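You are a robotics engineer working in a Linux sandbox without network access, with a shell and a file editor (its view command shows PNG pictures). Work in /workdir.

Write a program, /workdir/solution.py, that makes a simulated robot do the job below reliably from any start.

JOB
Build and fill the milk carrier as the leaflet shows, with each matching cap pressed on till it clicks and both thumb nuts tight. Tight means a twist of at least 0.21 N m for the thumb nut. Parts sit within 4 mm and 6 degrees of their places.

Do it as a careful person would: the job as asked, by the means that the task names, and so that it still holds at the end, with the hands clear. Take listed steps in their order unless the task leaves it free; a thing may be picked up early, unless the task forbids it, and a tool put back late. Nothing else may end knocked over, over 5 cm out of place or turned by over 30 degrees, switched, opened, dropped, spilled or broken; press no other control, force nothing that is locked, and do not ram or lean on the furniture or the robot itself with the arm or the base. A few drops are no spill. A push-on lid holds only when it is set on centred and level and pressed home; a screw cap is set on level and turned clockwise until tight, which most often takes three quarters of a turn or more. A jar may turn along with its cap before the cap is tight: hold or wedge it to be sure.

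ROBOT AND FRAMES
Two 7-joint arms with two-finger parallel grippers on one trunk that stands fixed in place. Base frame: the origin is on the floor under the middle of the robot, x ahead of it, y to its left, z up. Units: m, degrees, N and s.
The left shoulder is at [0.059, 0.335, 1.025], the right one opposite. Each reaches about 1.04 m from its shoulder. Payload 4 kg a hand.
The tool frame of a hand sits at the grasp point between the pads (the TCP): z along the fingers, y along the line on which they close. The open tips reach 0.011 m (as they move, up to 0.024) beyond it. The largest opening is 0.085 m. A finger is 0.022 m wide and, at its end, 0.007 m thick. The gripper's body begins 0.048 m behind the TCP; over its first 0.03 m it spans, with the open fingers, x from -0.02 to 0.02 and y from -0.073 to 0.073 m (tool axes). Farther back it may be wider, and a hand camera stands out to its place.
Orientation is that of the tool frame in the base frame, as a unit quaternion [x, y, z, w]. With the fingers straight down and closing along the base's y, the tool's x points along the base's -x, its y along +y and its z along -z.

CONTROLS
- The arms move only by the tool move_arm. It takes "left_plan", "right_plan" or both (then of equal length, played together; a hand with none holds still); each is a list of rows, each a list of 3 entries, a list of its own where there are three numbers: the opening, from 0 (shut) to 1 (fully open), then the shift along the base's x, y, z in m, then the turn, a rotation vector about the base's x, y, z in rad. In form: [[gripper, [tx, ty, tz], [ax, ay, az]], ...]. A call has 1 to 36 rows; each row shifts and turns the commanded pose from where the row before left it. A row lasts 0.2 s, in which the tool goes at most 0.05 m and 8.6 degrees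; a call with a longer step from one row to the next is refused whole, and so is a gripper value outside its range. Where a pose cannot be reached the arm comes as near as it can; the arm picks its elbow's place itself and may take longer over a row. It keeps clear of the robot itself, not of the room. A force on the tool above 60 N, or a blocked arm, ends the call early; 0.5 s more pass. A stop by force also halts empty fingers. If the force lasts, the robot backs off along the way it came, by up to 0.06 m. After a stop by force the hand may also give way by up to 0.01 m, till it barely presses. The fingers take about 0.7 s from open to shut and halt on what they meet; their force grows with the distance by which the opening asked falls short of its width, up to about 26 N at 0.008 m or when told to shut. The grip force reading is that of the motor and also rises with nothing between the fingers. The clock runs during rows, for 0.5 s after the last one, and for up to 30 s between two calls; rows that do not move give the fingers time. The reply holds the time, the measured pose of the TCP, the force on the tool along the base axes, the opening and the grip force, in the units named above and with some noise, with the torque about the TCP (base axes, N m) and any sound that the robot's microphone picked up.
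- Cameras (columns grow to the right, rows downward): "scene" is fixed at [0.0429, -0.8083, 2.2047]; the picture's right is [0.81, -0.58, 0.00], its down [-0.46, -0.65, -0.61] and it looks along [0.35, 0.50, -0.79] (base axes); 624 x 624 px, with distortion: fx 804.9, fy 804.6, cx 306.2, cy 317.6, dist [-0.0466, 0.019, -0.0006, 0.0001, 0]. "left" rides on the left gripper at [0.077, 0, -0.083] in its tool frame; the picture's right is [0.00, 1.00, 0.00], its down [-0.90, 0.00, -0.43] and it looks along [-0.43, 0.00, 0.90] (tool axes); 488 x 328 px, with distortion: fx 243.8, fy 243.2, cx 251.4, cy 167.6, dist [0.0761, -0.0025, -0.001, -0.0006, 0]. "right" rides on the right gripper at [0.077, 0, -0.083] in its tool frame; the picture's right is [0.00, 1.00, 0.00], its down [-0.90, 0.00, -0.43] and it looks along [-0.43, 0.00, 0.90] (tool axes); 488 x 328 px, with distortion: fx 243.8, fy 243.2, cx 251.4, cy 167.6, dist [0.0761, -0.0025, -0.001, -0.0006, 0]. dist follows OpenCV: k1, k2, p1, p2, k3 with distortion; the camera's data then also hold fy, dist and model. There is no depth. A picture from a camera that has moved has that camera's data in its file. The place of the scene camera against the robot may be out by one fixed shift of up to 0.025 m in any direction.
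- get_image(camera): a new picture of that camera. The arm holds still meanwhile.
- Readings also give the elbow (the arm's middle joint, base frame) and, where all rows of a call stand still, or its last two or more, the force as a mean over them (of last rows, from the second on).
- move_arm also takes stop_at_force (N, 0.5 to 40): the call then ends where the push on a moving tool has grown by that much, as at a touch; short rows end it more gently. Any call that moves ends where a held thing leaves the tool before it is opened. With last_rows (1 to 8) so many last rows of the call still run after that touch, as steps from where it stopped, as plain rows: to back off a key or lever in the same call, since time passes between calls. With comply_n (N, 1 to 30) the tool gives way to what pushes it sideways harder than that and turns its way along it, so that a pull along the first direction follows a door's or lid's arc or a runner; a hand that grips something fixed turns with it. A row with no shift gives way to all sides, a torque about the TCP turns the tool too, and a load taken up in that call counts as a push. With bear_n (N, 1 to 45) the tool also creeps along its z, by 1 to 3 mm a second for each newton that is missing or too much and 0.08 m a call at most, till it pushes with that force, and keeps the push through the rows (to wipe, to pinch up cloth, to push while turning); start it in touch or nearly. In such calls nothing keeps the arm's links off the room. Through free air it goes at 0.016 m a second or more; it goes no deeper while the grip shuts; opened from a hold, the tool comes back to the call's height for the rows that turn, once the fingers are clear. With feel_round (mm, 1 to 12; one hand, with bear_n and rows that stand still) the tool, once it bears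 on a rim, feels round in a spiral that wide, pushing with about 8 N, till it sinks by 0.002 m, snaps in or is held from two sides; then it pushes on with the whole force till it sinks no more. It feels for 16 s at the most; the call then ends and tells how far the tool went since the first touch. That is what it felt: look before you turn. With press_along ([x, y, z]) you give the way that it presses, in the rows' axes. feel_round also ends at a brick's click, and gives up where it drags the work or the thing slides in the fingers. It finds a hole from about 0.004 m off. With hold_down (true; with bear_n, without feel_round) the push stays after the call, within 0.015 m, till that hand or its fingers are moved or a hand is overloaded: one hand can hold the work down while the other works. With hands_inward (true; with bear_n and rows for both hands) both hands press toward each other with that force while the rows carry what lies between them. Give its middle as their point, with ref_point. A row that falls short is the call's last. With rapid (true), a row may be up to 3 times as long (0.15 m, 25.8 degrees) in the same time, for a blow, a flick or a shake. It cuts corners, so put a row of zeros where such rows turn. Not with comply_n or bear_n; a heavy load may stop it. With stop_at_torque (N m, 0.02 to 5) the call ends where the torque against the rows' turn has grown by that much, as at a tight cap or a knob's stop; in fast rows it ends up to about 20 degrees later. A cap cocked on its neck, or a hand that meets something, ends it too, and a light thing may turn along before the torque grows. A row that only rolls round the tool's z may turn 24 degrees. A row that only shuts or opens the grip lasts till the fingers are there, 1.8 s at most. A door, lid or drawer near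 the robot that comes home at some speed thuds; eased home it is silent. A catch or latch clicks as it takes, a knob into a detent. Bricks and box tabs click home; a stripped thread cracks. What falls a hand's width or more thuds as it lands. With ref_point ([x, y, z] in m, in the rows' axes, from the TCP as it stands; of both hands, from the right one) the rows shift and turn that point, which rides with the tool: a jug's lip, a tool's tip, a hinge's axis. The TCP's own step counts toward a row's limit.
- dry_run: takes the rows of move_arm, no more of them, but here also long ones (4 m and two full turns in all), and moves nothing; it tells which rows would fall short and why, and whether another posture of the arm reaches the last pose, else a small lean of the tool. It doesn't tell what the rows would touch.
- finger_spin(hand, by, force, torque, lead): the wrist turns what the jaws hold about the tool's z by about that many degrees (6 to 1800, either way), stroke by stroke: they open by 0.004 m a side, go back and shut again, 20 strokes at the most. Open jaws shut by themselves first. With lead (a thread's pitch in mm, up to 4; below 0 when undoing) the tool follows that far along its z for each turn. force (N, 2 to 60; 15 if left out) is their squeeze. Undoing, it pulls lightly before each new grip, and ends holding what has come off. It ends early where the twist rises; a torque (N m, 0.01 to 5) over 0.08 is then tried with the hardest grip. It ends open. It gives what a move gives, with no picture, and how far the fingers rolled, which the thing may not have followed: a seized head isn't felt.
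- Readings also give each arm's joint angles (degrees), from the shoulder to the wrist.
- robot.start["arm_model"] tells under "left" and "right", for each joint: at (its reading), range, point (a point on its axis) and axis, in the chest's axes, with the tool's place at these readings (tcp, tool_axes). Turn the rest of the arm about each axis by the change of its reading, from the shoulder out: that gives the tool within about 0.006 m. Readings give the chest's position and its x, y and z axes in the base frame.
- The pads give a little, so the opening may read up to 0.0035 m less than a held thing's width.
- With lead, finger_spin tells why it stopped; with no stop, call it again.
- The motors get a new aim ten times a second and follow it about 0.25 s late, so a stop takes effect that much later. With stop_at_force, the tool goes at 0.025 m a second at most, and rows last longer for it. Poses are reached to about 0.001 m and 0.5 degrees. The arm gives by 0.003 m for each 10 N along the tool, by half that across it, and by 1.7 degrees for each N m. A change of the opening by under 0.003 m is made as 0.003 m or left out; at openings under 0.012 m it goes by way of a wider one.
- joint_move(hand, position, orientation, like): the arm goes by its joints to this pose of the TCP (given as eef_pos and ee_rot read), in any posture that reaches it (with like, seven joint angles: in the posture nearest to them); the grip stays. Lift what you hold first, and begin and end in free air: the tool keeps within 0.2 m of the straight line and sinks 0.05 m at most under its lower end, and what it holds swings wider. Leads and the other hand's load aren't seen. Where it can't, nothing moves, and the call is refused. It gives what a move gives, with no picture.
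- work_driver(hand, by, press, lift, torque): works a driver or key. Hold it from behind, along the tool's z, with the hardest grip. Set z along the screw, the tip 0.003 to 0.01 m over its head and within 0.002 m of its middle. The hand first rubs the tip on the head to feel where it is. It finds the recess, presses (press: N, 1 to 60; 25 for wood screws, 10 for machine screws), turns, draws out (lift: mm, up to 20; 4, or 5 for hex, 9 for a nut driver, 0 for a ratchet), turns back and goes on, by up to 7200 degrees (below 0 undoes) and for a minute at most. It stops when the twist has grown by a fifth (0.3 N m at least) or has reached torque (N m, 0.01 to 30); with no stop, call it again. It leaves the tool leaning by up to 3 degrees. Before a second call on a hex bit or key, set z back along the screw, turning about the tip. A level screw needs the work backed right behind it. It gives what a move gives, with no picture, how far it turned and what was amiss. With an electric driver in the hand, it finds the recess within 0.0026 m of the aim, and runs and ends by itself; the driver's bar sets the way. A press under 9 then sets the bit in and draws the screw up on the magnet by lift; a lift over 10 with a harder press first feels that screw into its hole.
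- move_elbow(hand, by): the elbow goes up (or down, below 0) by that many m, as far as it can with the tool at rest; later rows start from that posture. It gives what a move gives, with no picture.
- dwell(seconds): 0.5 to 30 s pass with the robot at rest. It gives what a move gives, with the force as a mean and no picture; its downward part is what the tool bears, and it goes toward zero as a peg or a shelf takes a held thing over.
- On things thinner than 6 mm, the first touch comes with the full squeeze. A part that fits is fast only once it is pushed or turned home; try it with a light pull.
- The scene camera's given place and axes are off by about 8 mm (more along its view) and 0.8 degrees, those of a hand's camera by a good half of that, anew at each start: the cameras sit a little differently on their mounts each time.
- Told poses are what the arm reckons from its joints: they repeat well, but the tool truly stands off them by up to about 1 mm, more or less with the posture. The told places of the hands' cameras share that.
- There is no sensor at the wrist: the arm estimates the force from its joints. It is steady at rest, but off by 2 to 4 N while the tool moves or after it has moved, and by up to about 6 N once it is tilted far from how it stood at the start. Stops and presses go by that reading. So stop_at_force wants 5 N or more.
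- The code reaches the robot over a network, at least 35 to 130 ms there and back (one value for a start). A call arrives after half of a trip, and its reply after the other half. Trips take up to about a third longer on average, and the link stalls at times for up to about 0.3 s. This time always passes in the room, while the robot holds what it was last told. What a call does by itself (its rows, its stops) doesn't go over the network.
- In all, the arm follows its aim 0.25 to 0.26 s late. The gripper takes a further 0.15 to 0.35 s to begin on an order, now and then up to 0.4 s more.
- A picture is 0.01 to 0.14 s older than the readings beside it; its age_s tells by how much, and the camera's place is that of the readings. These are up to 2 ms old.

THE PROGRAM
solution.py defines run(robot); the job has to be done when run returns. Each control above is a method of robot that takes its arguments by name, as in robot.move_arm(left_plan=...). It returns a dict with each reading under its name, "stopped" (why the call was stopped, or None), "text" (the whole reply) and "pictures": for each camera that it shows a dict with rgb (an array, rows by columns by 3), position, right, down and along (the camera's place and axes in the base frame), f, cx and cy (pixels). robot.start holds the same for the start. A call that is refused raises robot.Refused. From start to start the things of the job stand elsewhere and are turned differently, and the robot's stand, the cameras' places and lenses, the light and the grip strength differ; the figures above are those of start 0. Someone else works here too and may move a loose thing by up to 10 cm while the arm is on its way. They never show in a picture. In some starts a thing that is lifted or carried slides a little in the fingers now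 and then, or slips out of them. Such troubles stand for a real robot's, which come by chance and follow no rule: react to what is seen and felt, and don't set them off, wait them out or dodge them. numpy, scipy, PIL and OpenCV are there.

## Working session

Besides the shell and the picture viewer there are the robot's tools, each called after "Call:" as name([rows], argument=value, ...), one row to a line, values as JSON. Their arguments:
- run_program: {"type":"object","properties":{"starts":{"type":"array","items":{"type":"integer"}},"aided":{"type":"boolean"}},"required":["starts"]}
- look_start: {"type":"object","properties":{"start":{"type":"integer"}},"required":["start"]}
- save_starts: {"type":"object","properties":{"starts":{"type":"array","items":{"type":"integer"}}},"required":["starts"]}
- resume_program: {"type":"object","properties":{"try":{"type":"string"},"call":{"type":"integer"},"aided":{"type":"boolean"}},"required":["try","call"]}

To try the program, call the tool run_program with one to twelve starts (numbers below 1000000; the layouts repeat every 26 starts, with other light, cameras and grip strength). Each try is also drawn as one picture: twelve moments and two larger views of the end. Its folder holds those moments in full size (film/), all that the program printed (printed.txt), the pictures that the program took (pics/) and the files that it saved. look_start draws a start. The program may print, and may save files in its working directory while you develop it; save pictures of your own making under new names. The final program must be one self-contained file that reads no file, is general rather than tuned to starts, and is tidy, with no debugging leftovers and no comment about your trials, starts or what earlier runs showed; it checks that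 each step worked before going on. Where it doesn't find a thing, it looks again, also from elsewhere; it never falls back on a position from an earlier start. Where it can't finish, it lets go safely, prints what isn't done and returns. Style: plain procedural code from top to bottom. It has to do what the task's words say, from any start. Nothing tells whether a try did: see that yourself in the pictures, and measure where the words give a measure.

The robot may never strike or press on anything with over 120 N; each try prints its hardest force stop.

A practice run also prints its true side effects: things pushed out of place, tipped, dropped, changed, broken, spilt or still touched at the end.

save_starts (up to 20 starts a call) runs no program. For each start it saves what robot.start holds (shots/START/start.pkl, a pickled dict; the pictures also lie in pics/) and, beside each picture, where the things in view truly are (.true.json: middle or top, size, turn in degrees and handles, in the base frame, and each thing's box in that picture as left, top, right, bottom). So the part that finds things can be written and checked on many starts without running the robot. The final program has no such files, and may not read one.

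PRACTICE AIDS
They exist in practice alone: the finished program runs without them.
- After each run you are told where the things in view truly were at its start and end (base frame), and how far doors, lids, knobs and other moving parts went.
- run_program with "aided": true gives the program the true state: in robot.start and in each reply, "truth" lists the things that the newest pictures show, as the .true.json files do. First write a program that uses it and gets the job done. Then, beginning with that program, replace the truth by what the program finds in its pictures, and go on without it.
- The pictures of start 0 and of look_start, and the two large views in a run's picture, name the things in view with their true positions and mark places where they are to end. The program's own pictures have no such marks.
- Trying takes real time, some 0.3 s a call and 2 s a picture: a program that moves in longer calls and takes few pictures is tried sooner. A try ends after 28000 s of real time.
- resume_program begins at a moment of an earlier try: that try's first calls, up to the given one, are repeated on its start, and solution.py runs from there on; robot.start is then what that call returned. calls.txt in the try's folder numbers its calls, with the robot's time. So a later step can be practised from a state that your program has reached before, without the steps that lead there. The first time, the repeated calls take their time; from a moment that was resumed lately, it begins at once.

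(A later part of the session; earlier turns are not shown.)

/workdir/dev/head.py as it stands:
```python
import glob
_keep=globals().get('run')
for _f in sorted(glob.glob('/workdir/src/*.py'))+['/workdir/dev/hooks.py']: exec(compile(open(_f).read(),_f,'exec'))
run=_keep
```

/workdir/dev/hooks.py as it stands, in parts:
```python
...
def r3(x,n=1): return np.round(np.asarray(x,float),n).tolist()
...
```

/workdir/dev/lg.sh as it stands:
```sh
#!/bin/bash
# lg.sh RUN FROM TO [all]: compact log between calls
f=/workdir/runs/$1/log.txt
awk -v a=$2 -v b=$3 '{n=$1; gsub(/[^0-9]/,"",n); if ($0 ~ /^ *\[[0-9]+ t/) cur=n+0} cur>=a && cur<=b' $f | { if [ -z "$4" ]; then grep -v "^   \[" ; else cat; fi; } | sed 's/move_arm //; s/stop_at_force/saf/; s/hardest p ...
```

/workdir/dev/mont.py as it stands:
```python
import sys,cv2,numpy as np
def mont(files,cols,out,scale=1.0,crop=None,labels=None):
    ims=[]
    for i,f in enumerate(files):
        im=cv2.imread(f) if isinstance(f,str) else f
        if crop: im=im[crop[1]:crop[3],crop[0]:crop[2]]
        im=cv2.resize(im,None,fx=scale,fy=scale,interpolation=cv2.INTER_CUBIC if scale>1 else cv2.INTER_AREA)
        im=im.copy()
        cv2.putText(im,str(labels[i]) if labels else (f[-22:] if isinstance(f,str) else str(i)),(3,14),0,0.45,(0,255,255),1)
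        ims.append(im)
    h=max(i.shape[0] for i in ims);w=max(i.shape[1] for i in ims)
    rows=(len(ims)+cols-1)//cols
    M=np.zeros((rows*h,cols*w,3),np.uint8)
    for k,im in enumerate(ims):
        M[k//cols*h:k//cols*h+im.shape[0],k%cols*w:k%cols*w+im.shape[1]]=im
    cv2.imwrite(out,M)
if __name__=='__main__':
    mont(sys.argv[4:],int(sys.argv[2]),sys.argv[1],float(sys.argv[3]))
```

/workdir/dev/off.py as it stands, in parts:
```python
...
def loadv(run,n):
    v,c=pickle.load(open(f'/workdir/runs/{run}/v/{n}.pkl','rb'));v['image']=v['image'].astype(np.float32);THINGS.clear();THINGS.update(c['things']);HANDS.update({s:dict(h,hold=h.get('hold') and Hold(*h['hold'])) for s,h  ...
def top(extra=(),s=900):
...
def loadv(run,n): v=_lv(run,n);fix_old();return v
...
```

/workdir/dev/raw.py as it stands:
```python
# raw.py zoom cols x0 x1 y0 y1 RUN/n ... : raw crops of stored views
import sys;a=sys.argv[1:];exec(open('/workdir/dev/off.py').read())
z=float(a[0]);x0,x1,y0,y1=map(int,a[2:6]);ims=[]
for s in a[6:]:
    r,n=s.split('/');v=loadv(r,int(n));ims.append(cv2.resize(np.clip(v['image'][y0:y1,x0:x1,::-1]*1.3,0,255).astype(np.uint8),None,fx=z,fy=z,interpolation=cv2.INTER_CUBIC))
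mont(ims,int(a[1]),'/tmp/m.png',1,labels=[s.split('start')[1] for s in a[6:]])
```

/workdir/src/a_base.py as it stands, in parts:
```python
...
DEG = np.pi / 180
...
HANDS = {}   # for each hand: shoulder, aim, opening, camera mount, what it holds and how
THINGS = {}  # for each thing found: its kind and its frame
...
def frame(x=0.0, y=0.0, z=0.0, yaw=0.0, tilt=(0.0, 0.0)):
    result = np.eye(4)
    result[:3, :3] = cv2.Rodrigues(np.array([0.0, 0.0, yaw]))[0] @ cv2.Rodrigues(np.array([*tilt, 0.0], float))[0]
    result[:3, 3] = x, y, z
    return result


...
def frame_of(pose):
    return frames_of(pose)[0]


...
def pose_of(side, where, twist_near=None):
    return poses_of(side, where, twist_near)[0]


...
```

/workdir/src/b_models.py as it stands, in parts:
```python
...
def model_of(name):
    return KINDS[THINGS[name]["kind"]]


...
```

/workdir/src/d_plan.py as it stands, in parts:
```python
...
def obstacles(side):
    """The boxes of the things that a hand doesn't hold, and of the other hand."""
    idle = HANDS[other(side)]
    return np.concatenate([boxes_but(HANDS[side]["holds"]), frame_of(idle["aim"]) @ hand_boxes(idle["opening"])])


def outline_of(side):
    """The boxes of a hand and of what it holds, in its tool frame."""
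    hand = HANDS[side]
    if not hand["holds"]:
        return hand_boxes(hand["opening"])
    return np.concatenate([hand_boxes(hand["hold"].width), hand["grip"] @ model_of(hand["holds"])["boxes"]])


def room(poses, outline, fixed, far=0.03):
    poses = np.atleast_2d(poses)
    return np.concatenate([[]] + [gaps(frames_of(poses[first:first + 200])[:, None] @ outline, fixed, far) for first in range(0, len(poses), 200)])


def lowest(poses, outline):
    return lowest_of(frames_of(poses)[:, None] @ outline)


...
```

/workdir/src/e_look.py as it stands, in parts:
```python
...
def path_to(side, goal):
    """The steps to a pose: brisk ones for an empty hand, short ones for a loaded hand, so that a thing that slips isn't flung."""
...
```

```bash
cd /workdir; dev/lg.sh 038_start177 175 215 a | cut -c1-175
```

```text
[175 t383 p55] CHECKPOINT 175 seated end board
[175 t383 p55] SEAT end board [0,91,0] rot[0,0,180]
[175 t383 p55] TAKE end board 2 left 19.9 grip [-30.3,0,157.6] rot[0,177,0] to [596.2,218.9,756] rot[0,0,-175.8]
   [176 t390] left 29 {} pos[704,527.1,956.1] F[1.1,0,-0.8] op32.5 j[-7,56,37,37,-31,90,-150]   
[177 t390 p56] align rack [56] 0.003 share 0.80 d [0.7,-0.1,0] rot[0,0,-0.1]
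   [178 t393] left 10 {'saf': 8} pos[707.3,526.8,915.7] F[0.6,0.7,1.7] op32.5 j[-7,58,36,41,-32,85,-149]   
   [179 t395] left 2 {} pos[707.3,526.9,915.9] F[0.5,0.7,1.7] op9.9 j[-7,58,36,41,-32,85,-149]   
   [180 t396] left 5 {'saf': 20} pos[707.6,526.9,940.3] F[1.1,-0.5,-2.1] op9.9 j[-8,58,36,37,-32,88,-150]   
[180 t396 p56] took True
   [181 t406] left 36 {} pos[676.5,234,967.1] F[1.5,2.6,0.2] op10.4 j[13,50,14,44,-12,89,-30]   
   [182 t408] left 7 {} pos[627.9,200.8,968.9] F[1.5,0.4,-2.5] op9.9 j[17,43,10,58,-7,82,-13]   
[183 t408 p57] align floor [57] 0.003 share 0.89 d [0.2,-0.5,0] rot[0,0,0.2]
[183 t408 p57] steered [-0.3,-0.1,-0.1] rot[0,0.2,-0.1]
   [184 t410] left 15 {'saf': 8} pos[628.3,200.8,969.2] F[1.4,0.5,-0.9] op9.9 j[16,43,9,58,-7,82,-13]  stopped in row 3 
[184 t410 p57] part [1,70.9,55.1] rot[-0.5,0,179.9]
[185 t410 p58] SLID end board 2 [-29.3,0,-32.1] rot[0,11.8,0] grounded
   [186 t414] left 3 {} pos[628,201,983.1] F[0.8,-0.1,-4.3] op9.9 j[16,42,10,56,-7,84,-13]   
   [187 t417] left 7 {'saf': 8} pos[635.5,221.8,969.7] F[1.1,-0.2,-1.8] op9.9 j[11,55,8,35,-9,104,-11]   
[188 t417 p59] align floor [59] 0.003 share 0.89 d [-0.2,-0.2,0] rot[0,0,0]
   [189 t418] left 1 {'saf': 8} pos[636.7,221.4,968.9] F[1.5,0.3,-2.4] op9.9 j[11,56,8,34,-10,105,-11]   
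   [190 t418] left 1 {'saf': 8} pos[635.6,221.4,970.4] F[1.7,0.4,-3.4] op9.9 j[11,55,8,34,-10,105,-11]   
   [191 t419] left 1 {'saf': 8} pos[635.9,221.2,969.1] F[1.5,0,-2.4] op9.9 j[11,56,8,33,-10,106,-11]   
   [192 t420] left 1 {'saf': 8} pos[636,220.7,969.8] F[1.4,-0.3,-2.4] op9.9 j[11,56,8,33,-10,106,-11]   
[192 t420 p59] steered [0.6,-0.5,0.2] rot[-0.3,-0.2,-0.1]
   [193 t422] left 9 {'saf': 8} pos[637.1,220.6,960.9] F[1.2,0.2,-2.7] op9.9 j[11,56,8,34,-9,105,-11]  stopped in row 6 
[193 t422 p59] part [-0.5,-0.3,19.3] rot[-0.3,-0.2,-0.1]
   [194 t423] left 1 {} pos[636.5,221.4,963.6] F[1.7,0.2,-2.7] op9.9 j[11,56,8,34,-9,105,-11]   
   [195 t424] left 1 {'saf': 8} pos[635.4,220.9,963] F[2,0.6,-2.4] op9.9 j[11,55,8,35,-10,104,-11]   
   [196 t425] left 1 {'saf': 8} pos[635.4,220.9,963] F[2.2,0.6,-2.4] op9.9 j[11,55,8,35,-10,104,-11]   
   [197 t426] left 1 {'saf': 8} pos[636.6,221.5,962] F[1.7,-0.1,-2.2] op9.9 j[11,56,8,34,-10,104,-11]   
   [198 t427] left 1 {'saf': 8} pos[636.5,222.4,963.1] F[1.7,0,-2.6] op9.9 j[11,56,8,35,-10,104,-11]   
[198 t427 p59] steered [-0.7,-0.6,0] rot[0.1,0,-0.1]
   [199 t428] left 7 {'saf': 14} pos[636.9,222,959] F[2.4,0.8,-1] op9.9 j[11,55,8,36,-10,103,-11]  stopped in row 5 
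[199 t428 p59] part [-1.9,-0.2,17.1] rot[0.2,0.3,-0.1]
   [200 t429] left 1 {} pos[636.2,221.9,962.3] F[2,0.7,-3.1] op9.9 j[11,55,8,36,-9,103,-11]   
   [201 t430] left 1 {'saf': 8} pos[636.7,220.8,962.2] F[2.2,0.6,-2] op9.9 j[11,56,8,34,-9,105,-11]   
   [202 t431] left 1 {'saf': 8} pos[635.9,220.4,962.9] F[2.2,0.6,-1.8] op9.9 j[11,56,8,34,-9,105,-11]   
   [203 t431] left 1 {'saf': 8} pos[636.7,220.2,962.6] F[1.8,0.2,-1.9] op9.9 j[11,56,8,34,-9,105,-11]   
   [204 t432] left 1 {'saf': 8} pos[636.7,220.3,963.2] F[1.9,0.4,-1.9] op9.9 j[11,56,8,34,-9,105,-11]   
[204 t432 p59] steered [0,-0.1,0.3] rot[-0.1,-0.2,0]
   [205 t434] left 7 {'saf': 8} pos[636.7,220.3,959] F[2,-0.6,-1.1] op9.9 j[11,56,8,34,-9,104,-11]  stopped in row 4 
[205 t434 p59] part [0,0.7,17.5] rot[-0.1,-0.2,0]
   [206 t434] left 1 {} pos[636.8,220.1,961.3] F[2.4,-0.7,-1.8] op9.9 j[11,56,8,34,-9,105,-11]   
   [207 t435] left 1 {'saf': 8} pos[636.2,222.1,963.4] F[2,-1.1,-2.4] op9.9 j[11,56,8,34,-9,105,-11]   
   [208 t436] left 1 {'saf': 8} pos[636.2,221.8,962.9] F[2,-1.2,-2.5] op9.9 j[11,56,8,34,-9,105,-11]   
[208 t436 p59] steered [0.3,0,0] rot[-0.1,-0.2,0]
   [209 t438] left 7 {'saf': 8} pos[637.3,222,957.7] F[1.8,-0.2,0.2] op9.9 j[11,56,8,34,-9,104,-11]  stopped in row 4 
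[209 t438 p59] part [-0.4,-0.9,16.2] rot[-0.1,-0.3,0]
   [210 t438] left 1 {} pos[636.4,221.7,961.3] F[2,0,-2.4] op9.9 j[11,56,8,34,-9,104,-11]   
   [211 t439] left 1 {'saf': 8} pos[636.6,221.8,960] F[2.1,-0.1,-2.4] op9.9 j[11,56,8,34,-9,104,-11]   
   [212 t440] left 1 {'saf': 8} pos[636.5,221.8,960] F[2.2,0,-2.2] op9.9 j[11,56,8,34,-9,104,-11]   
   [213 t441] left 1 {'saf': 8} pos[636.9,220.7,959.4] F[1.9,0.6,-2] op9.9 j[11,56,8,34,-9,104,-11]   
   [214 t442] left 1 {'saf': 8} pos[636.6,220.6,960.7] F[1.7,0.3,-2.1] op9.9 j[11,56,8,34,-9,104,-11]   
[214 t442 p59] steered [0,0.4,0.9] rot[-0.1,-0.2,0]
   [215 t443] left 7 {'saf': 14} pos[637.5,220.6,957.6] F[2.6,0.8,0] op9.9 j[11,56,8,35,-9,103,-11]  stopped in row 5 
[215 t443 p59] part [-2.3,0.5,15.7] rot[-0.1,0.3,0]
```

```bash
cd /workdir; python3 dev/raw.py 1.3 3 0 488 0 328 038_start177/56 038_start177/57 038_start177/58 038_start177/59 038_start177/61 038_start177/62
```

```text
(no output)
```

View /tmp/m.png

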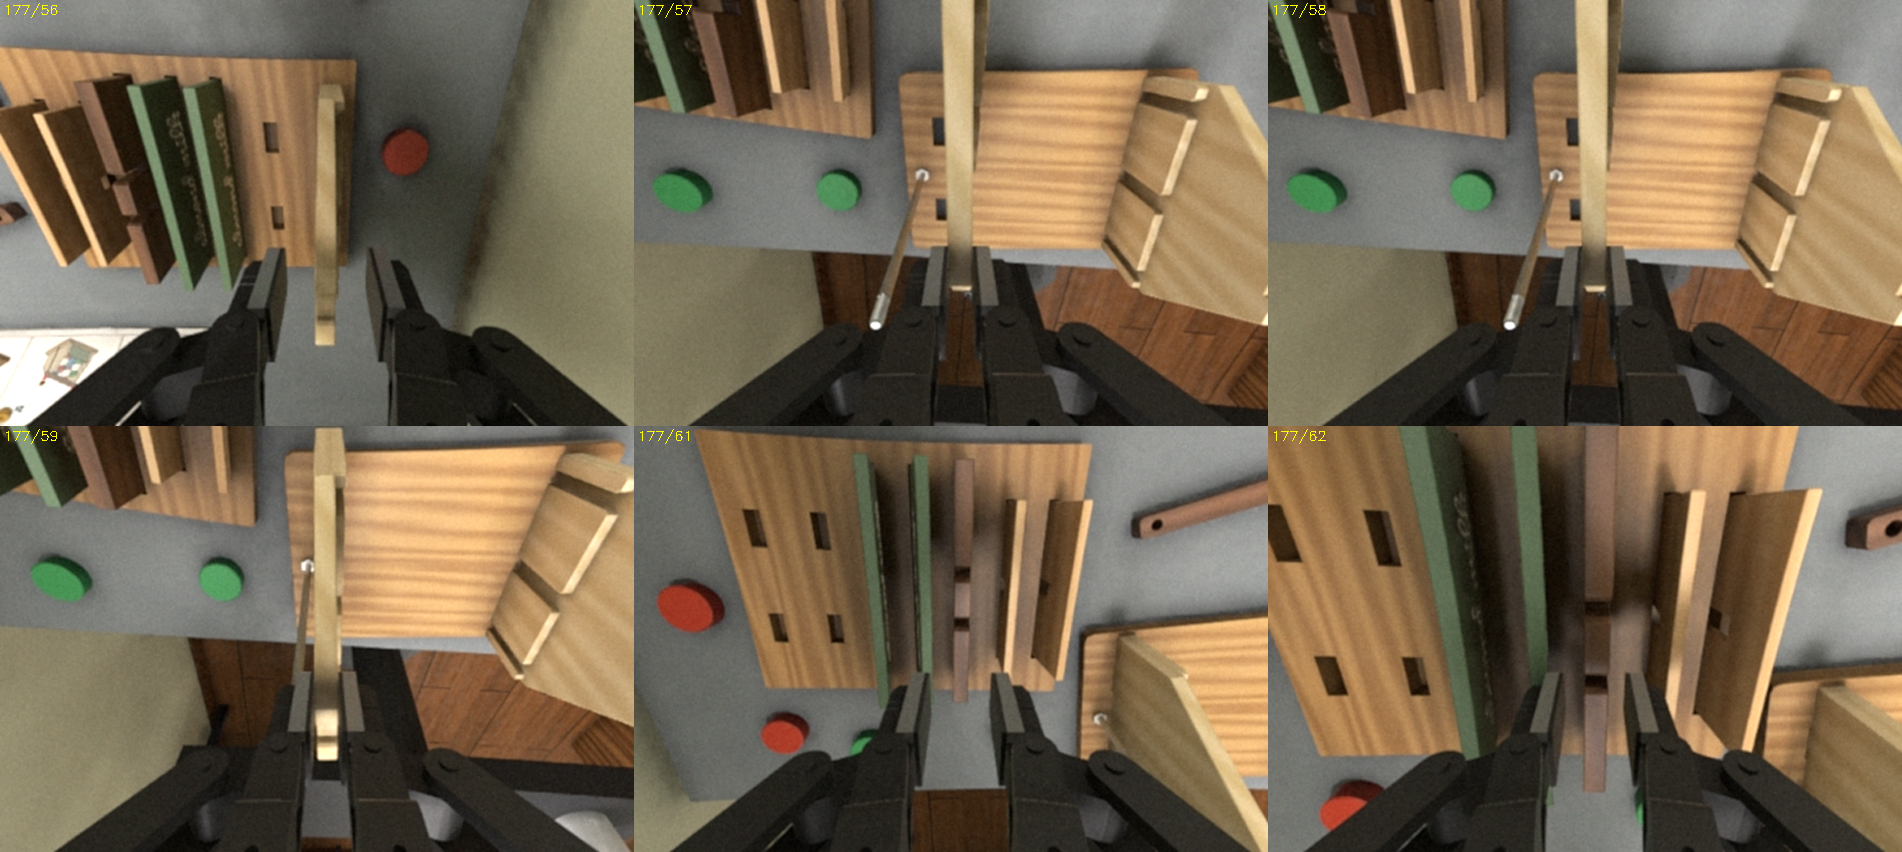

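```bash
cd /workdir; cat dev/show.py; python3 dev/show.py runs/038_start177 1.9 2 52 57 58 59
```

```text
# python show.py RUN z cols n1 n2 ... : overlays of stored views, each with the state stored at the next picture where the thing didn't move
import sys,os;run=os.path.abspath(sys.argv[1]);os.chdir('/tmp');sys.path.insert(0,'/workdir/dev')
exec(open('/workdir/dev/head.py').read())
from mont import mont
def loadv(n,run=run):
    v,c=pickle.load(open(f'{run}/v/{n}.pkl','rb'));v['image']=v['image'].astype(np.float32);THINGS.clear();THINGS.update(c['things']);HANDS.update(c['hands']);STATE.update(c['state']);STATE['reply']={};return v
if __name__=='__main__':
    z=float(sys.argv[2]);ns=sys.argv[4:]
    mont([overlay(loadv(int(n)),z=z) for n in ns],int(sys.argv[3]),'/tmp/m.png',1,labels=ns)
```

View /tmp/m.png

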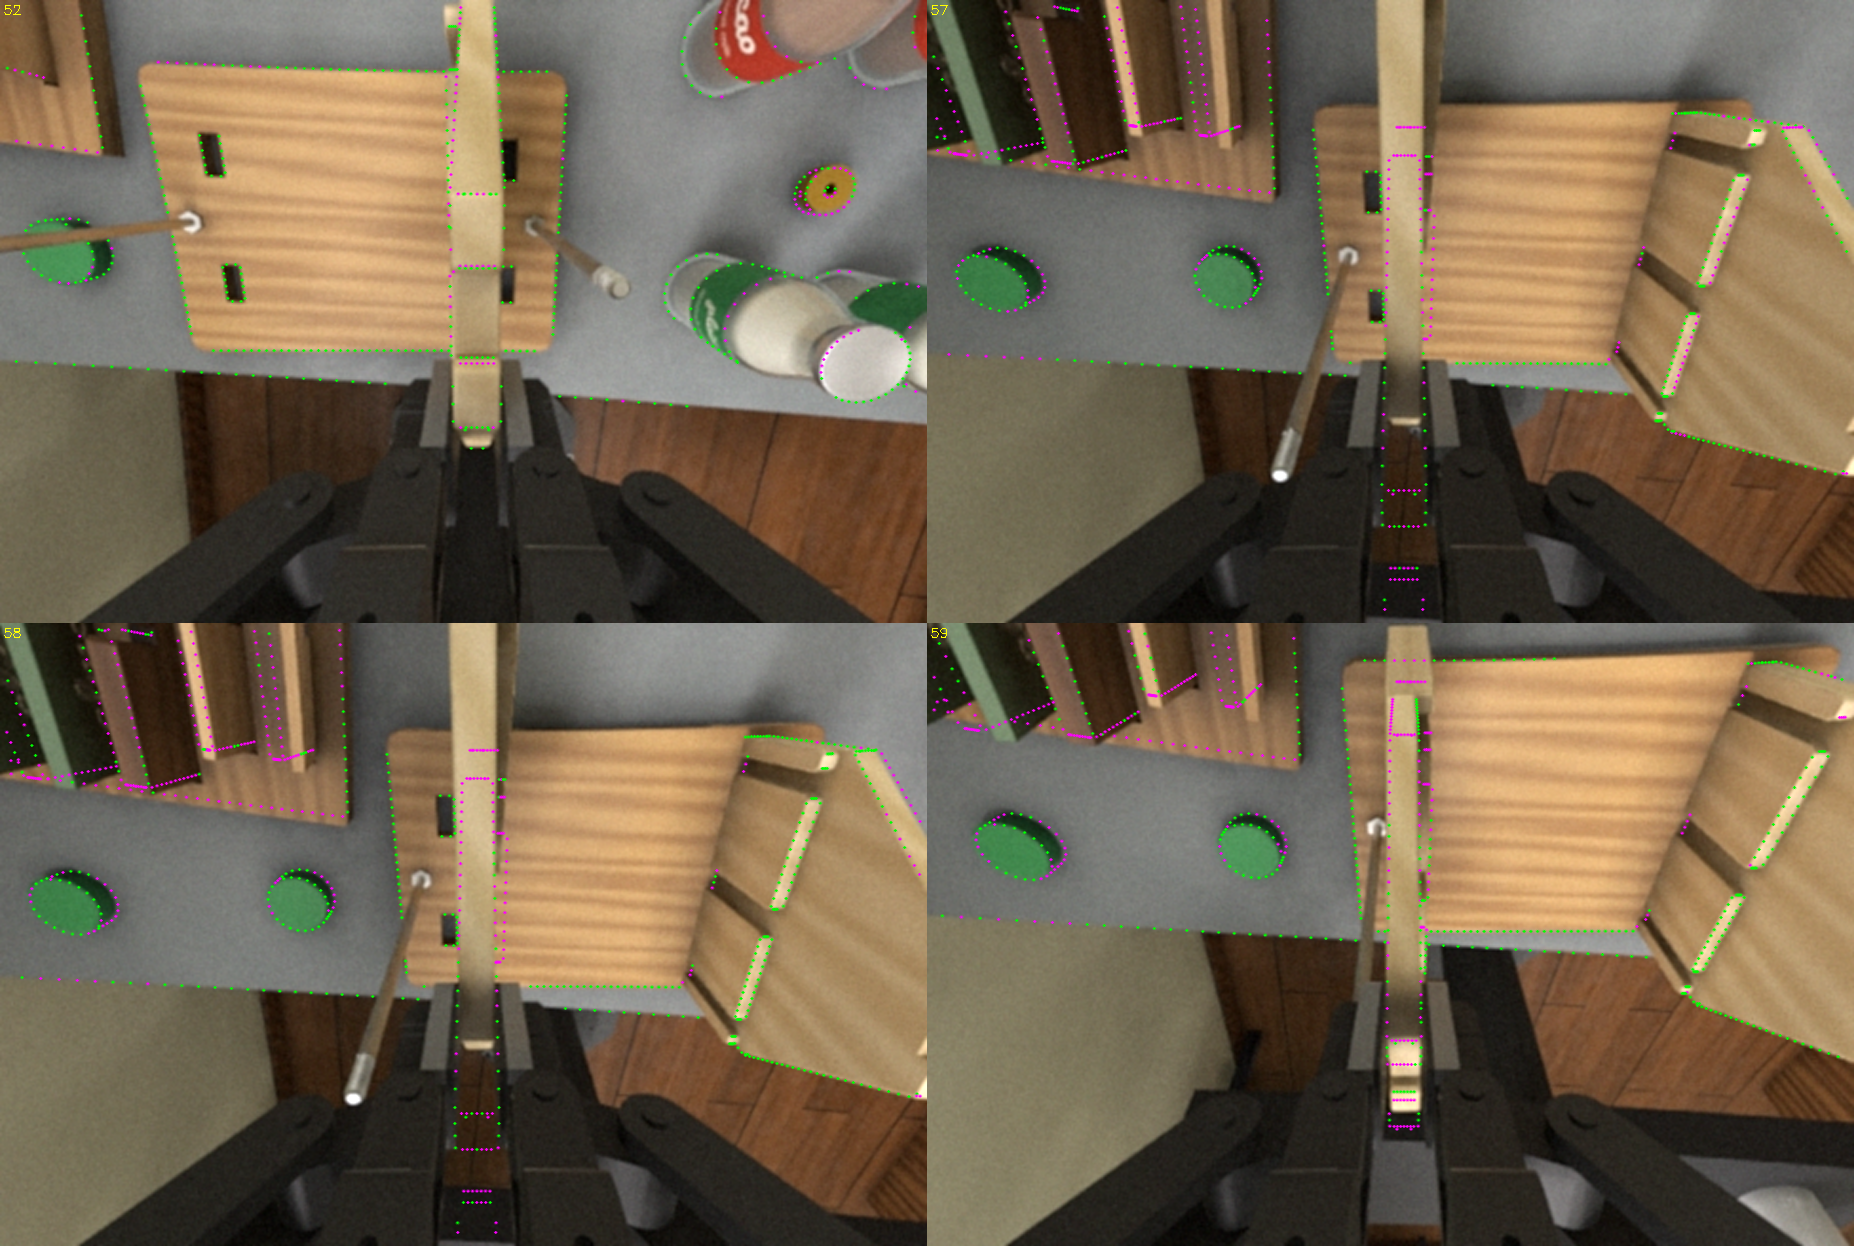

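```bash
cd /workdir; cat > /tmp/b.py <<'EOF'
exec(open('/workdir/dev/off.py').read())
v=loadv('038_start177',57); side='left'; goal=HANDS[side]['aim'].copy()
HANDS[side]['aim']=pose_of(side,THINGS['rack']['at']@frame(0,0.158,0.018+0.024)@frame(yaw=0)@np.linalg.inv(HANDS[side]['grip']))
print(HANDS[side]['aim'],goal)
P=np.vstack([HANDS[side]['aim'],path_to(side,goal)])
g=HANDS[side]['grip']
for p in P: print(r3(p[:3]*1000,0),r3(p[3:]/DEG,0),r3(room(p,outline_of(side),obstacles(side))*1000),r3((lowest(p,outline_of(side)))*1000,0))
im=top([((frame_of(p)@g@model_of('end board 2')['boxes'])[:1],(0,255,255)) for p in P[::3]],1400)
cv2.imwrite('/tmp/m.png',im)
EOF
python3 /tmp/b.py
```

```text
[ 0.7073  0.5268  0.9399  3.1131 -0.      0.048 ] [ 0.6282  0.2012  0.9689  0.0739 -0.      0.048 ]
[707.0, 527.0, 940.0] [178.0, -0.0, 3.0] [12.0] [770.0]
[707.0, 524.0, 942.0] [177.0, -0.0, 3.0] [14.0] [772.0]
[705.0, 518.0, 944.0] [174.0, -0.0, 3.0] [16.5] [774.0]
[704.0, 514.0, 956.0] [171.0, -0.0, 3.0] [28.0] [786.0]
[703.0, 510.0, 970.0] [170.0, -0.0, 3.0] [30.0] [801.0]
[703.0, 507.0, 985.0] [168.0, -0.0, 3.0] [30.0] [815.0]
[702.0, 503.0, 998.0] [166.0, -0.0, 3.0] [30.0] [829.0]
[700.0, 497.0, 1010.0] [162.0, -0.0, 3.0] [26.1] [840.0]
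[698.0, 489.0, 1014.0] [158.0, -0.0, 3.0] [29.0] [844.0]
[696.0, 480.0, 1014.0] [153.0, -0.0, 3.0] [29.0] [844.0]
[694.0, 471.0, 1014.0] [148.0, -0.0, 3.0] [29.0] [844.0]
[692.0, 462.0, 1014.0] [144.0, -0.0, 3.0] [29.0] [844.0]
[689.0, 453.0, 1014.0] [139.0, -0.0, 3.0] [29.0] [844.0]
[687.0, 444.0, 1014.0] [134.0, -0.0, 3.0] [29.0] [844.0]
[685.0, 435.0, 1014.0] [129.0, -0.0, 3.0] [29.0] [844.0]
[683.0, 426.0, 1014.0] [124.0, -0.0, 3.0] [29.0] [844.0]
[681.0, 417.0, 1014.0] [120.0, -0.0, 3.0] [29.0] [844.0]
[678.0, 408.0, 1014.0] [115.0, -0.0, 3.0] [29.0] [844.0]
[676.0, 399.0, 1014.0] [110.0, -0.0, 3.0] [29.0] [844.0]
[674.0, 390.0, 1014.0] [105.0, -0.0, 3.0] [29.0] [844.0]
[672.0, 381.0, 1014.0] [100.0, -0.0, 3.0] [29.0] [844.0]
[671.0, 372.0, 1014.0] [96.0, -0.0, 3.0] [29.0] [844.0]
[673.0, 362.0, 1013.0] [91.0, -0.0, 3.0] [28.5] [843.0]
[678.0, 353.0, 1007.0] [87.0, -0.0, 3.0] [27.2] [837.0]
[681.0, 344.0, 1004.0] [83.0, -0.0, 3.0] [29.0] [834.0]
[682.0, 335.0, 1004.0] [78.0, -0.0, 3.0] [29.0] [834.0]
[685.0, 325.0, 1004.0] [74.0, -0.0, 3.0] [29.0] [834.0]
[690.0, 315.0, 1004.0] [69.0, -0.0, 3.0] [29.0] [834.0]
[692.0, 306.0, 1004.0] [65.0, -0.0, 3.0] [29.0] [834.0]
[692.0, 296.0, 1004.0] [60.0, -0.0, 3.0] [29.0] [834.0]
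[690.0, 287.0, 1004.0] [55.0, -0.0, 3.0] [29.0] [834.0]
[688.0, 278.0, 1004.0] [50.0, -0.0, 3.0] [29.0] [834.0]
[686.0, 269.0, 1004.0] [46.0, -0.0, 3.0] [29.0] [834.0]
[684.0, 262.0, 996.0] [42.0, -0.0, 3.0] [21.0] [826.0]
[682.0, 254.0, 989.0] [38.0, -0.0, 3.0] [26.0] [819.0]
[680.0, 246.0, 988.0] [33.0, -0.0, 3.0] [25.1] [818.0]
[679.0, 239.0, 977.0] [30.0, -0.0, 3.0] [27.7] [807.0]
[677.0, 233.0, 966.0] [26.0, -0.0, 3.0] [30.0] [796.0]
[675.0, 226.0, 956.0] [22.0, -0.0, 3.0] [30.0] [786.0]
[670.0, 218.0, 954.0] [18.0, -0.0, 3.0] [28.0] [784.0]
[662.0, 212.0, 954.0] [14.0, -0.0, 3.0] [28.0] [784.0]
[650.0, 207.0, 954.0] [10.0, -0.0, 3.0] [27.9] [784.0]
[639.0, 204.0, 961.0] [7.0, -0.0, 3.0] [26.3] [791.0]
[632.0, 202.0, 966.0] [5.0, -0.0, 3.0] [20.8] [796.0]
[628.0, 201.0, 969.0] [4.0, -0.0, 3.0] [17.9] [799.0]
```

View /tmp/m.png

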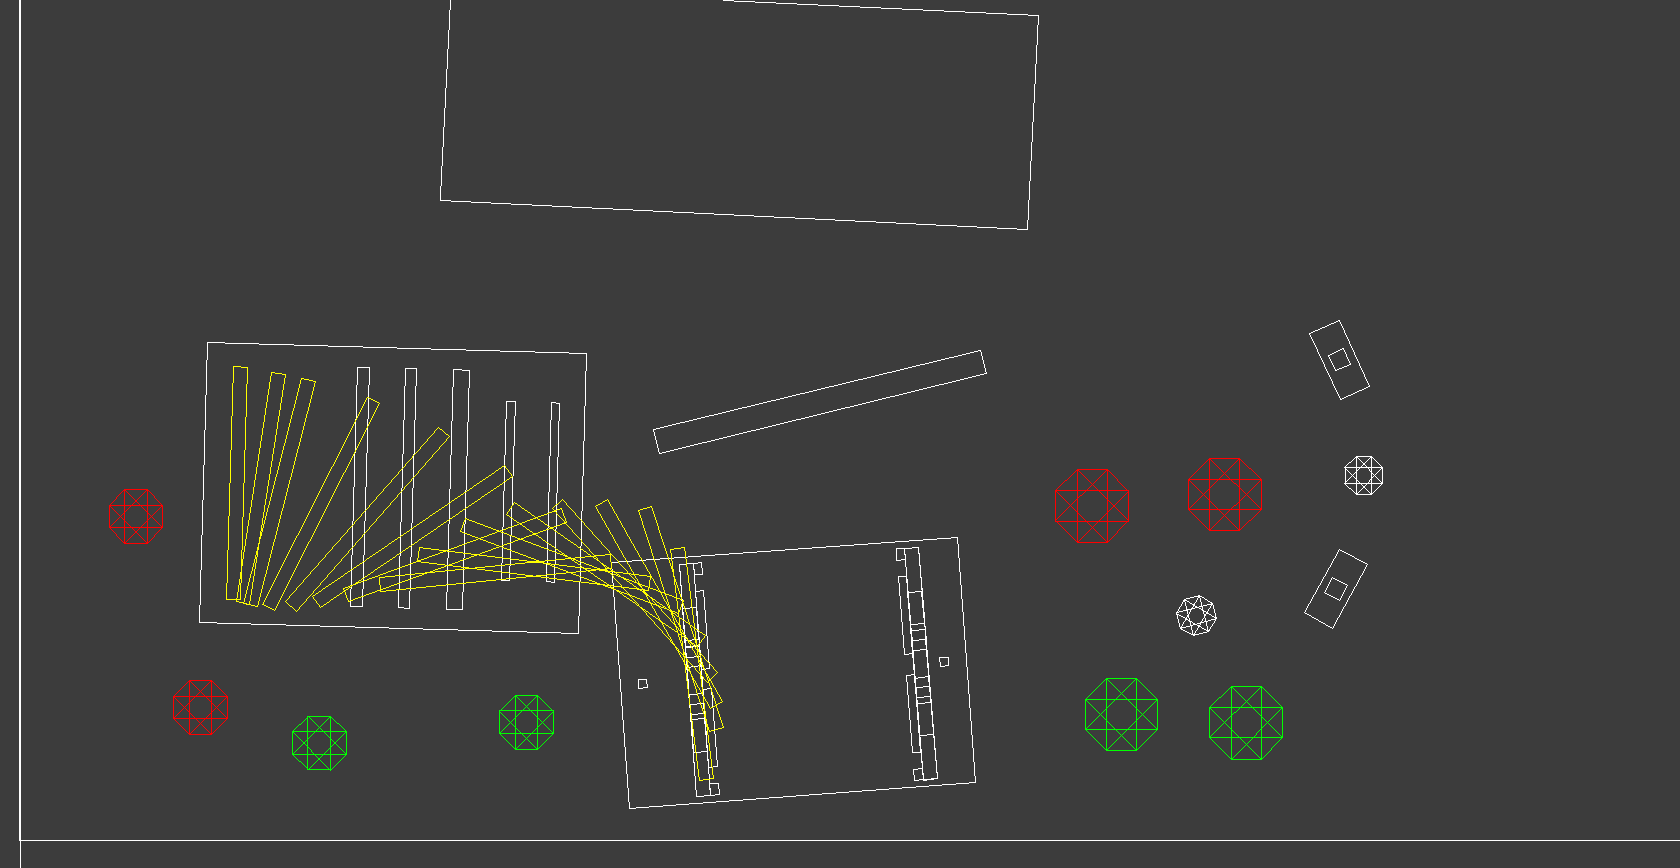

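```bash
cd /workdir; grep -h "SLID" runs/0[23]*/log.txt | grep -v "end board" | sed 's/.*SLID //' | sort | cut -c1-90 | awk '{printf "%s | ", $0; if (NR%2==0) print ""}' | sed 's/, /,/g; s/-0\.0\b/0/g; s/\.0\b//g' | head -70; cat dev/inject.py | head -40
```

```text
[100 t199 p27] SLIDE [603.7,-69,756] rot[0,0,4] | [101 t214 p27] SLIDE [602.7,-0.4,756] rot[0,0,3.7] | 
[104 t192 p27] SLIDE [604.2,-68.8,756] rot[0,0,3.9] | [104 t195 p27] SLIDE [603.5,-0.8,756] rot[0,0,4] | 
[106 t204 p27] SLIDE [603.7,-69.2,756] rot[0,0,3.9] | [107 t200 p31] SLIDE [605.1,-65.4,756] rot[0,0,4.2] | 
[107 t211 p27] SLIDE [602.8,-69.6,756] rot[0,0,4] | [108 t195 p27] SLIDE [602.8,-69.7,756] rot[0,0,4] | 
[111 t180 p27] SLIDE [604.1,-38.1,756] rot[0,0,3.9] | [112 t197 p27] SLIDE [604.1,-69,756] rot[0,0,3.9] | 
[112 t215 p31] SLIDE [603.7,-41.7,756] rot[0,0,4.1] | [112 t240 p35] SLIDE [604.1,-41.9,756] rot[0,0,3.9] | 
[121 t221 p31] SLIDE [603.8,-42,756] rot[0,0,3.9] | [121 t238 p31] SLIDE [604,-42.4,756] rot[0,0,4] | 
[127 t247 p31] SLIDE [604.3,-27.2,756] rot[0,0,4] | [130 t284 p43] SLIDE [603.4,127.5,756] rot[0,0,4] | 
[135 t234 p34] SLIDE [604.5,-27,756] rot[0,0,4] | [137 t290 p42] SLIDE [603.7,-26.7,756] rot[0,0,4] | 
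[153 t322 p44] SLIDE [603.4,-27.3,756] rot[0,0,3.8] | [51 t111 p18] SLIDE [604.3,-62.4,756] rot[0,0,4] | 
[53 t113 p19] SLIDE [602.1,-71.9,756] rot[0,0,3.7] | [54 t116 p19] SLIDE [604.2,-78.8,756] rot[0,0,3.9] | 
[66 t145 p22] SLIDE [604.3,40.6,756] rot[0,0,3.9] | [67 t165 p23] SLIDE [604.6,23.8,756] rot[0,0,3.8] | 
[68 t146 p23] SLIDE [603.5,-37.8,756] rot[0,0,3.5] | [68 t150 p23] SLIDE [603.2,23.2,756] rot[0,0,3.7] | 
[70 t152 p23] SLIDE [603.4,28.6,756] rot[0,0,3.8] | [71 t151 p23] SLIDE [603.1,-83.2,756] rot[0,0,3.8] | 
[74 t149 p26] SLIDE [603.5,-65.7,756] rot[0,0,4] | [75 t156 p23] SLIDE [603.9,25.1,756] rot[0,0,3.7] | 
[77 t149 p23] SLIDE [603.7,58.5,756] rot[0,0,3.9] | [78 t153 p23] SLIDE [604.2,58.2,756] rot[0,0,3.7] | 
[78 t169 p23] SLIDE [604.2,58,756] rot[0,0,3.8] | [79 t147 p23] SLIDE [603.1,-65.5,756] rot[0,0,3.8] | 
[79 t153 p23] SLIDE [604.1,24.7,756] rot[0,0,4] | [80 t162 p23] SLIDE [604.5,24.2,756] rot[0,0,3.9] | 
[81 t157 p23] SLIDE [604.8,24.9,756] rot[0,0,4.3] | [82 t168 p23] SLIDE [603.7,28.6,756] rot[0,0,3.9] | 
[83 t172 p27] SLIDE [604.4,72.1,756] rot[0,0,4.2] | [84 t153 p23] SLIDE [603.7,-38.4,756] rot[0,0,3.9] | 
[84 t168 p23] SLIDE [603.7,-38.2,756] rot[0,0,3.7] | [84 t168 p23] SLIDE [603.9,-38.6,756] rot[0,0,3.8] | 
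[85 t163 p23] SLIDE [603.4,-83.1,756] rot[0,0,3.9] | [86 t179 p27] SLIDE [603.5,-61.7,756] rot[0,0,3.5] | 
[87 t164 p23] SLIDE [604.1,-38,756] rot[0,0,3.9] | [87 t184 p26] SLIDE [602.8,57.8,756] rot[0,0,3.9] | 
[89 t180 p27] SLIDE [604.4,-68.8,756] rot[0,0,3.9] | [90 t159 p23] SLIDE [603.9,-38.1,756] rot[0,0,3.9] | 
[90 t174 p31] SLIDE [602.8,57.1,756] rot[0,0,4.2] | [95 t190 p26] SLIDE [603.9,-65.3,756] rot[0,0,3.9] | 
[95 t207 p30] SLIDE [604.6,-0.8,756] rot[0,0,4] | [97 t202 p27] SLIDE [602.7,-0.7,756] rot[0,0,3.8] | 
[99 t195 p27] SLIDE [603.3,-0.4,756] rot[0,0,4.1] | bar 1 [0,0,-2.6] rot[0,0,0] | 
block 1 [-0.6,0,-5.5] rot[0,-0.2,0] | block 1 [-0.6,0,-10] rot[0,-0.1,0]  | 
block 1 [-0.7,0,-4.5] rot[0,-0.2,0]  | block 1 [0.1,0,-2] rot[0,-0.7,0]  | 
block 1 [0.3,0,-4] rot[0,-0.3,0] | block 2 [0,16.9,1.8] rot[10,0,0] | 
block 2 [0,8.6,0.5] rot[5.2,0,0]  | block 2 [-0.1,0,-3.5] rot[0,0.3,0]  | 
block 2 [-0.2,0,-4] rot[0,0.1,0]  | block 2 [-0.2,0,-7] rot[0,-0.2,0]  | 
block 2 [-0.6,0,-2.5] rot[0,0.3,0] | block 2 [0.1,0,-7.1] rot[0,0.2,0]  | 
block 2 [0.4,0,-7] rot[0,0.1,0]  | block 2 [0.7,0,-4] rot[0,-0.7,0] | 
bottle 2 [-24.2,0,1.4] rot[0,10.4,0]  | bottle 2 [-4.7,-1.3,-0.1] rot[-0.5,2,0]  | 
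bottle 2 [0,0.3,-6] rot[0.1,0,0] | bottle 3 [0.2,0,-2] rot[0,0.1,0]  | 
bottle 3 [0.3,-0.6,-4.5] rot[-0.3,-0.2,0] | bottle 4 [0,-5.5,-2.4] rot[-1.9,0,0]  | 
bottle 4 [-1,0.3,-5.5] rot[0,0.1,0]  | bottle 4 [-4.9,0,-3.5] rot[0,2,0] | 
cap 1 [0,0,6.3] rot[0,0,0] | cap 1 [-0.1,-0.2,1.5] rot[-3.7,1,0] | 
cap 1 [-0.2,-0.8,1] rot[-3.7,1,0]  | cap 1 [-0.5,0,6] rot[0,0,0] | 
cap 1 [-0.7,-0.7,3.5] rot[0,0,0]  | cap 1 [0.1,0,2.5] rot[0,-2.9,0] | 
cap 1 [0.2,0.3,0] rot[4.1,-2.4,0] | cap 1 [0.2,0.3,0.6] rot[3.3,-1.9,0]  | 
cap 1 [0.3,-0.1,1] rot[-1,-3.7,0] | cap 1 [0.4,0.1,1] rot[1,-3.7,0]  | 
cap 1 [0.5,0.8,0.7] rot[3.3,-1.9,0]  | cap 2 [-0.1,0,0.1] rot[1,-3.7,0]  | 
cap 2 [-0.1,0,-0.4] rot[0,-3.8,0]  | cap 2 [-0.7,0.2,3] rot[0.2,0.9,0] | 
cap 2 [0.4,0.7,5.5] rot[3.3,-1.9,0]  | cap 2 [0.5,0,0] rot[0,-3.8,0] | 
cap 3 [-0.2,0,0.5] rot[1,-3.7,0]  | cap 3 [-0.2,-0.2,0.6] rot[-2.7,2.7,0]  | 
cap 3 [-0.2,-0.2,1.6] rot[-2.7,2.7,0] | cap 3 [-0.7,0,-2.1] rot[0,1,0]  | 
cap 3 [-0.7,0.4,8.5] rot[-1,-1.7,0] | cap 3 [0.1,0.1,2] rot[-0.7,0.7,0] | 
cap 3 [0.3,-0.2,-2.7] rot[0,0,0] | cap 3 [0.4,-0.1,0.1] rot[-1,-3.7,0]  | 
cap 3 [0.5,-0.1,1.1] rot[-1.2,-4.6,0] | cap 3 [0.7,-0.4,1.6] rot[-1.9,-3.3,0]  | 
cap 3 [0.8,0,1.6] rot[0,-3.8,0] | cap 3 [0.8,0,1.1] rot[0,-3.8,0] | 
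cap 3 [0.9,0,1.1] rot[0,-3.8,0]  | cap 4 [0,0,-0.5] rot[-1,-3.7,0]  | 
cap 4 [0.2,-0.1,1] rot[-1,-3.7,0] | cap 4 [0.3,-0.1,0.5] rot[-1,-3.7,0]  | 
cap 4 [0.3,-0.1,0.5] rot[-1,-3.7,0] | cap 4 [0.3,0.1,1.6] rot[1,-3.7,0] | 
cap 4 [0.4,0.1,-0.5] rot[1,-3.7,0]  | cap 4 [0.5,-0.1,5.5] rot[-0.5,-1.8,0] | 
cap 4 [0.7,-0.2,1.5] rot[-1,-3.7,0]  | cap 4 [0.7,1.3,4.6] rot[3.3,-1.9,0] | 
nut 1 [0,0,-6] rot[0,0,0] | nut 1 [-2.4,1.4,-1.8] rot[3.8,6.6,0] | 
nut 1 [0.2,-0.9,-0.7] rot[-3.7,-1,0]  | nut 2 [0,0,-3.8] rot[0,0,0] | 
nut 2 [1.5,0.4,-4.3] rot[1,-3.7,0]  | short divider 2 [0,0,-2.2] rot[0,0,0] | 
short divider 2 [0,0,-5.8] rot[0,0,0] | side board 1 [0,0,3] rot[0,0,0] | 
side board 1 [0,0,-1.6] rot[0,0,0] | side board 1 [0,0,-3.1] rot[0,0,0] | 
side board 2 [0,0,-1.7] rot[0,0,0] | # deliberate releases during carries, to practise the recovery
INJ={'due':False}
def release_on(side,path,rows):
    hand=HANDS[side];rows=min(rows,len(path)-1);full=np.vstack([hand['aim'],path[:rows+3]]);plan_=rows_for(side,full)
    w=max(hand['hold'].width+0.005,0.0125)
    for r in plan_[rows-1:]: r[0]=w/WIDEST
    take_reply(STATE['robot'].move_arm(**{side+'_plan':plan_}));hand['aim']=read_pose(side);name=hand['holds']
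    THINGS[name]['at']=frame_of(full[min(rows+1,len(full)-1)])@hand['grip'];hand['holds']=None;hand['opening']=w
    raise Dropped(name,side)
_follow=follow
def follow(side,path):
    if INJ['due'] and HANDS[side]['holds']:
        INJ['due']=False;release_on(side,path,int(INJDICE.integers(3,13)))
    return _follow(side,path)
INJDICE=np.random.default_rng(0)
def seed_from(robot):
    global INJDICE
    INJDICE=np.random.default_rng(int(abs(robot.start['pictures']['scene']['position'][0])*1e6))
```

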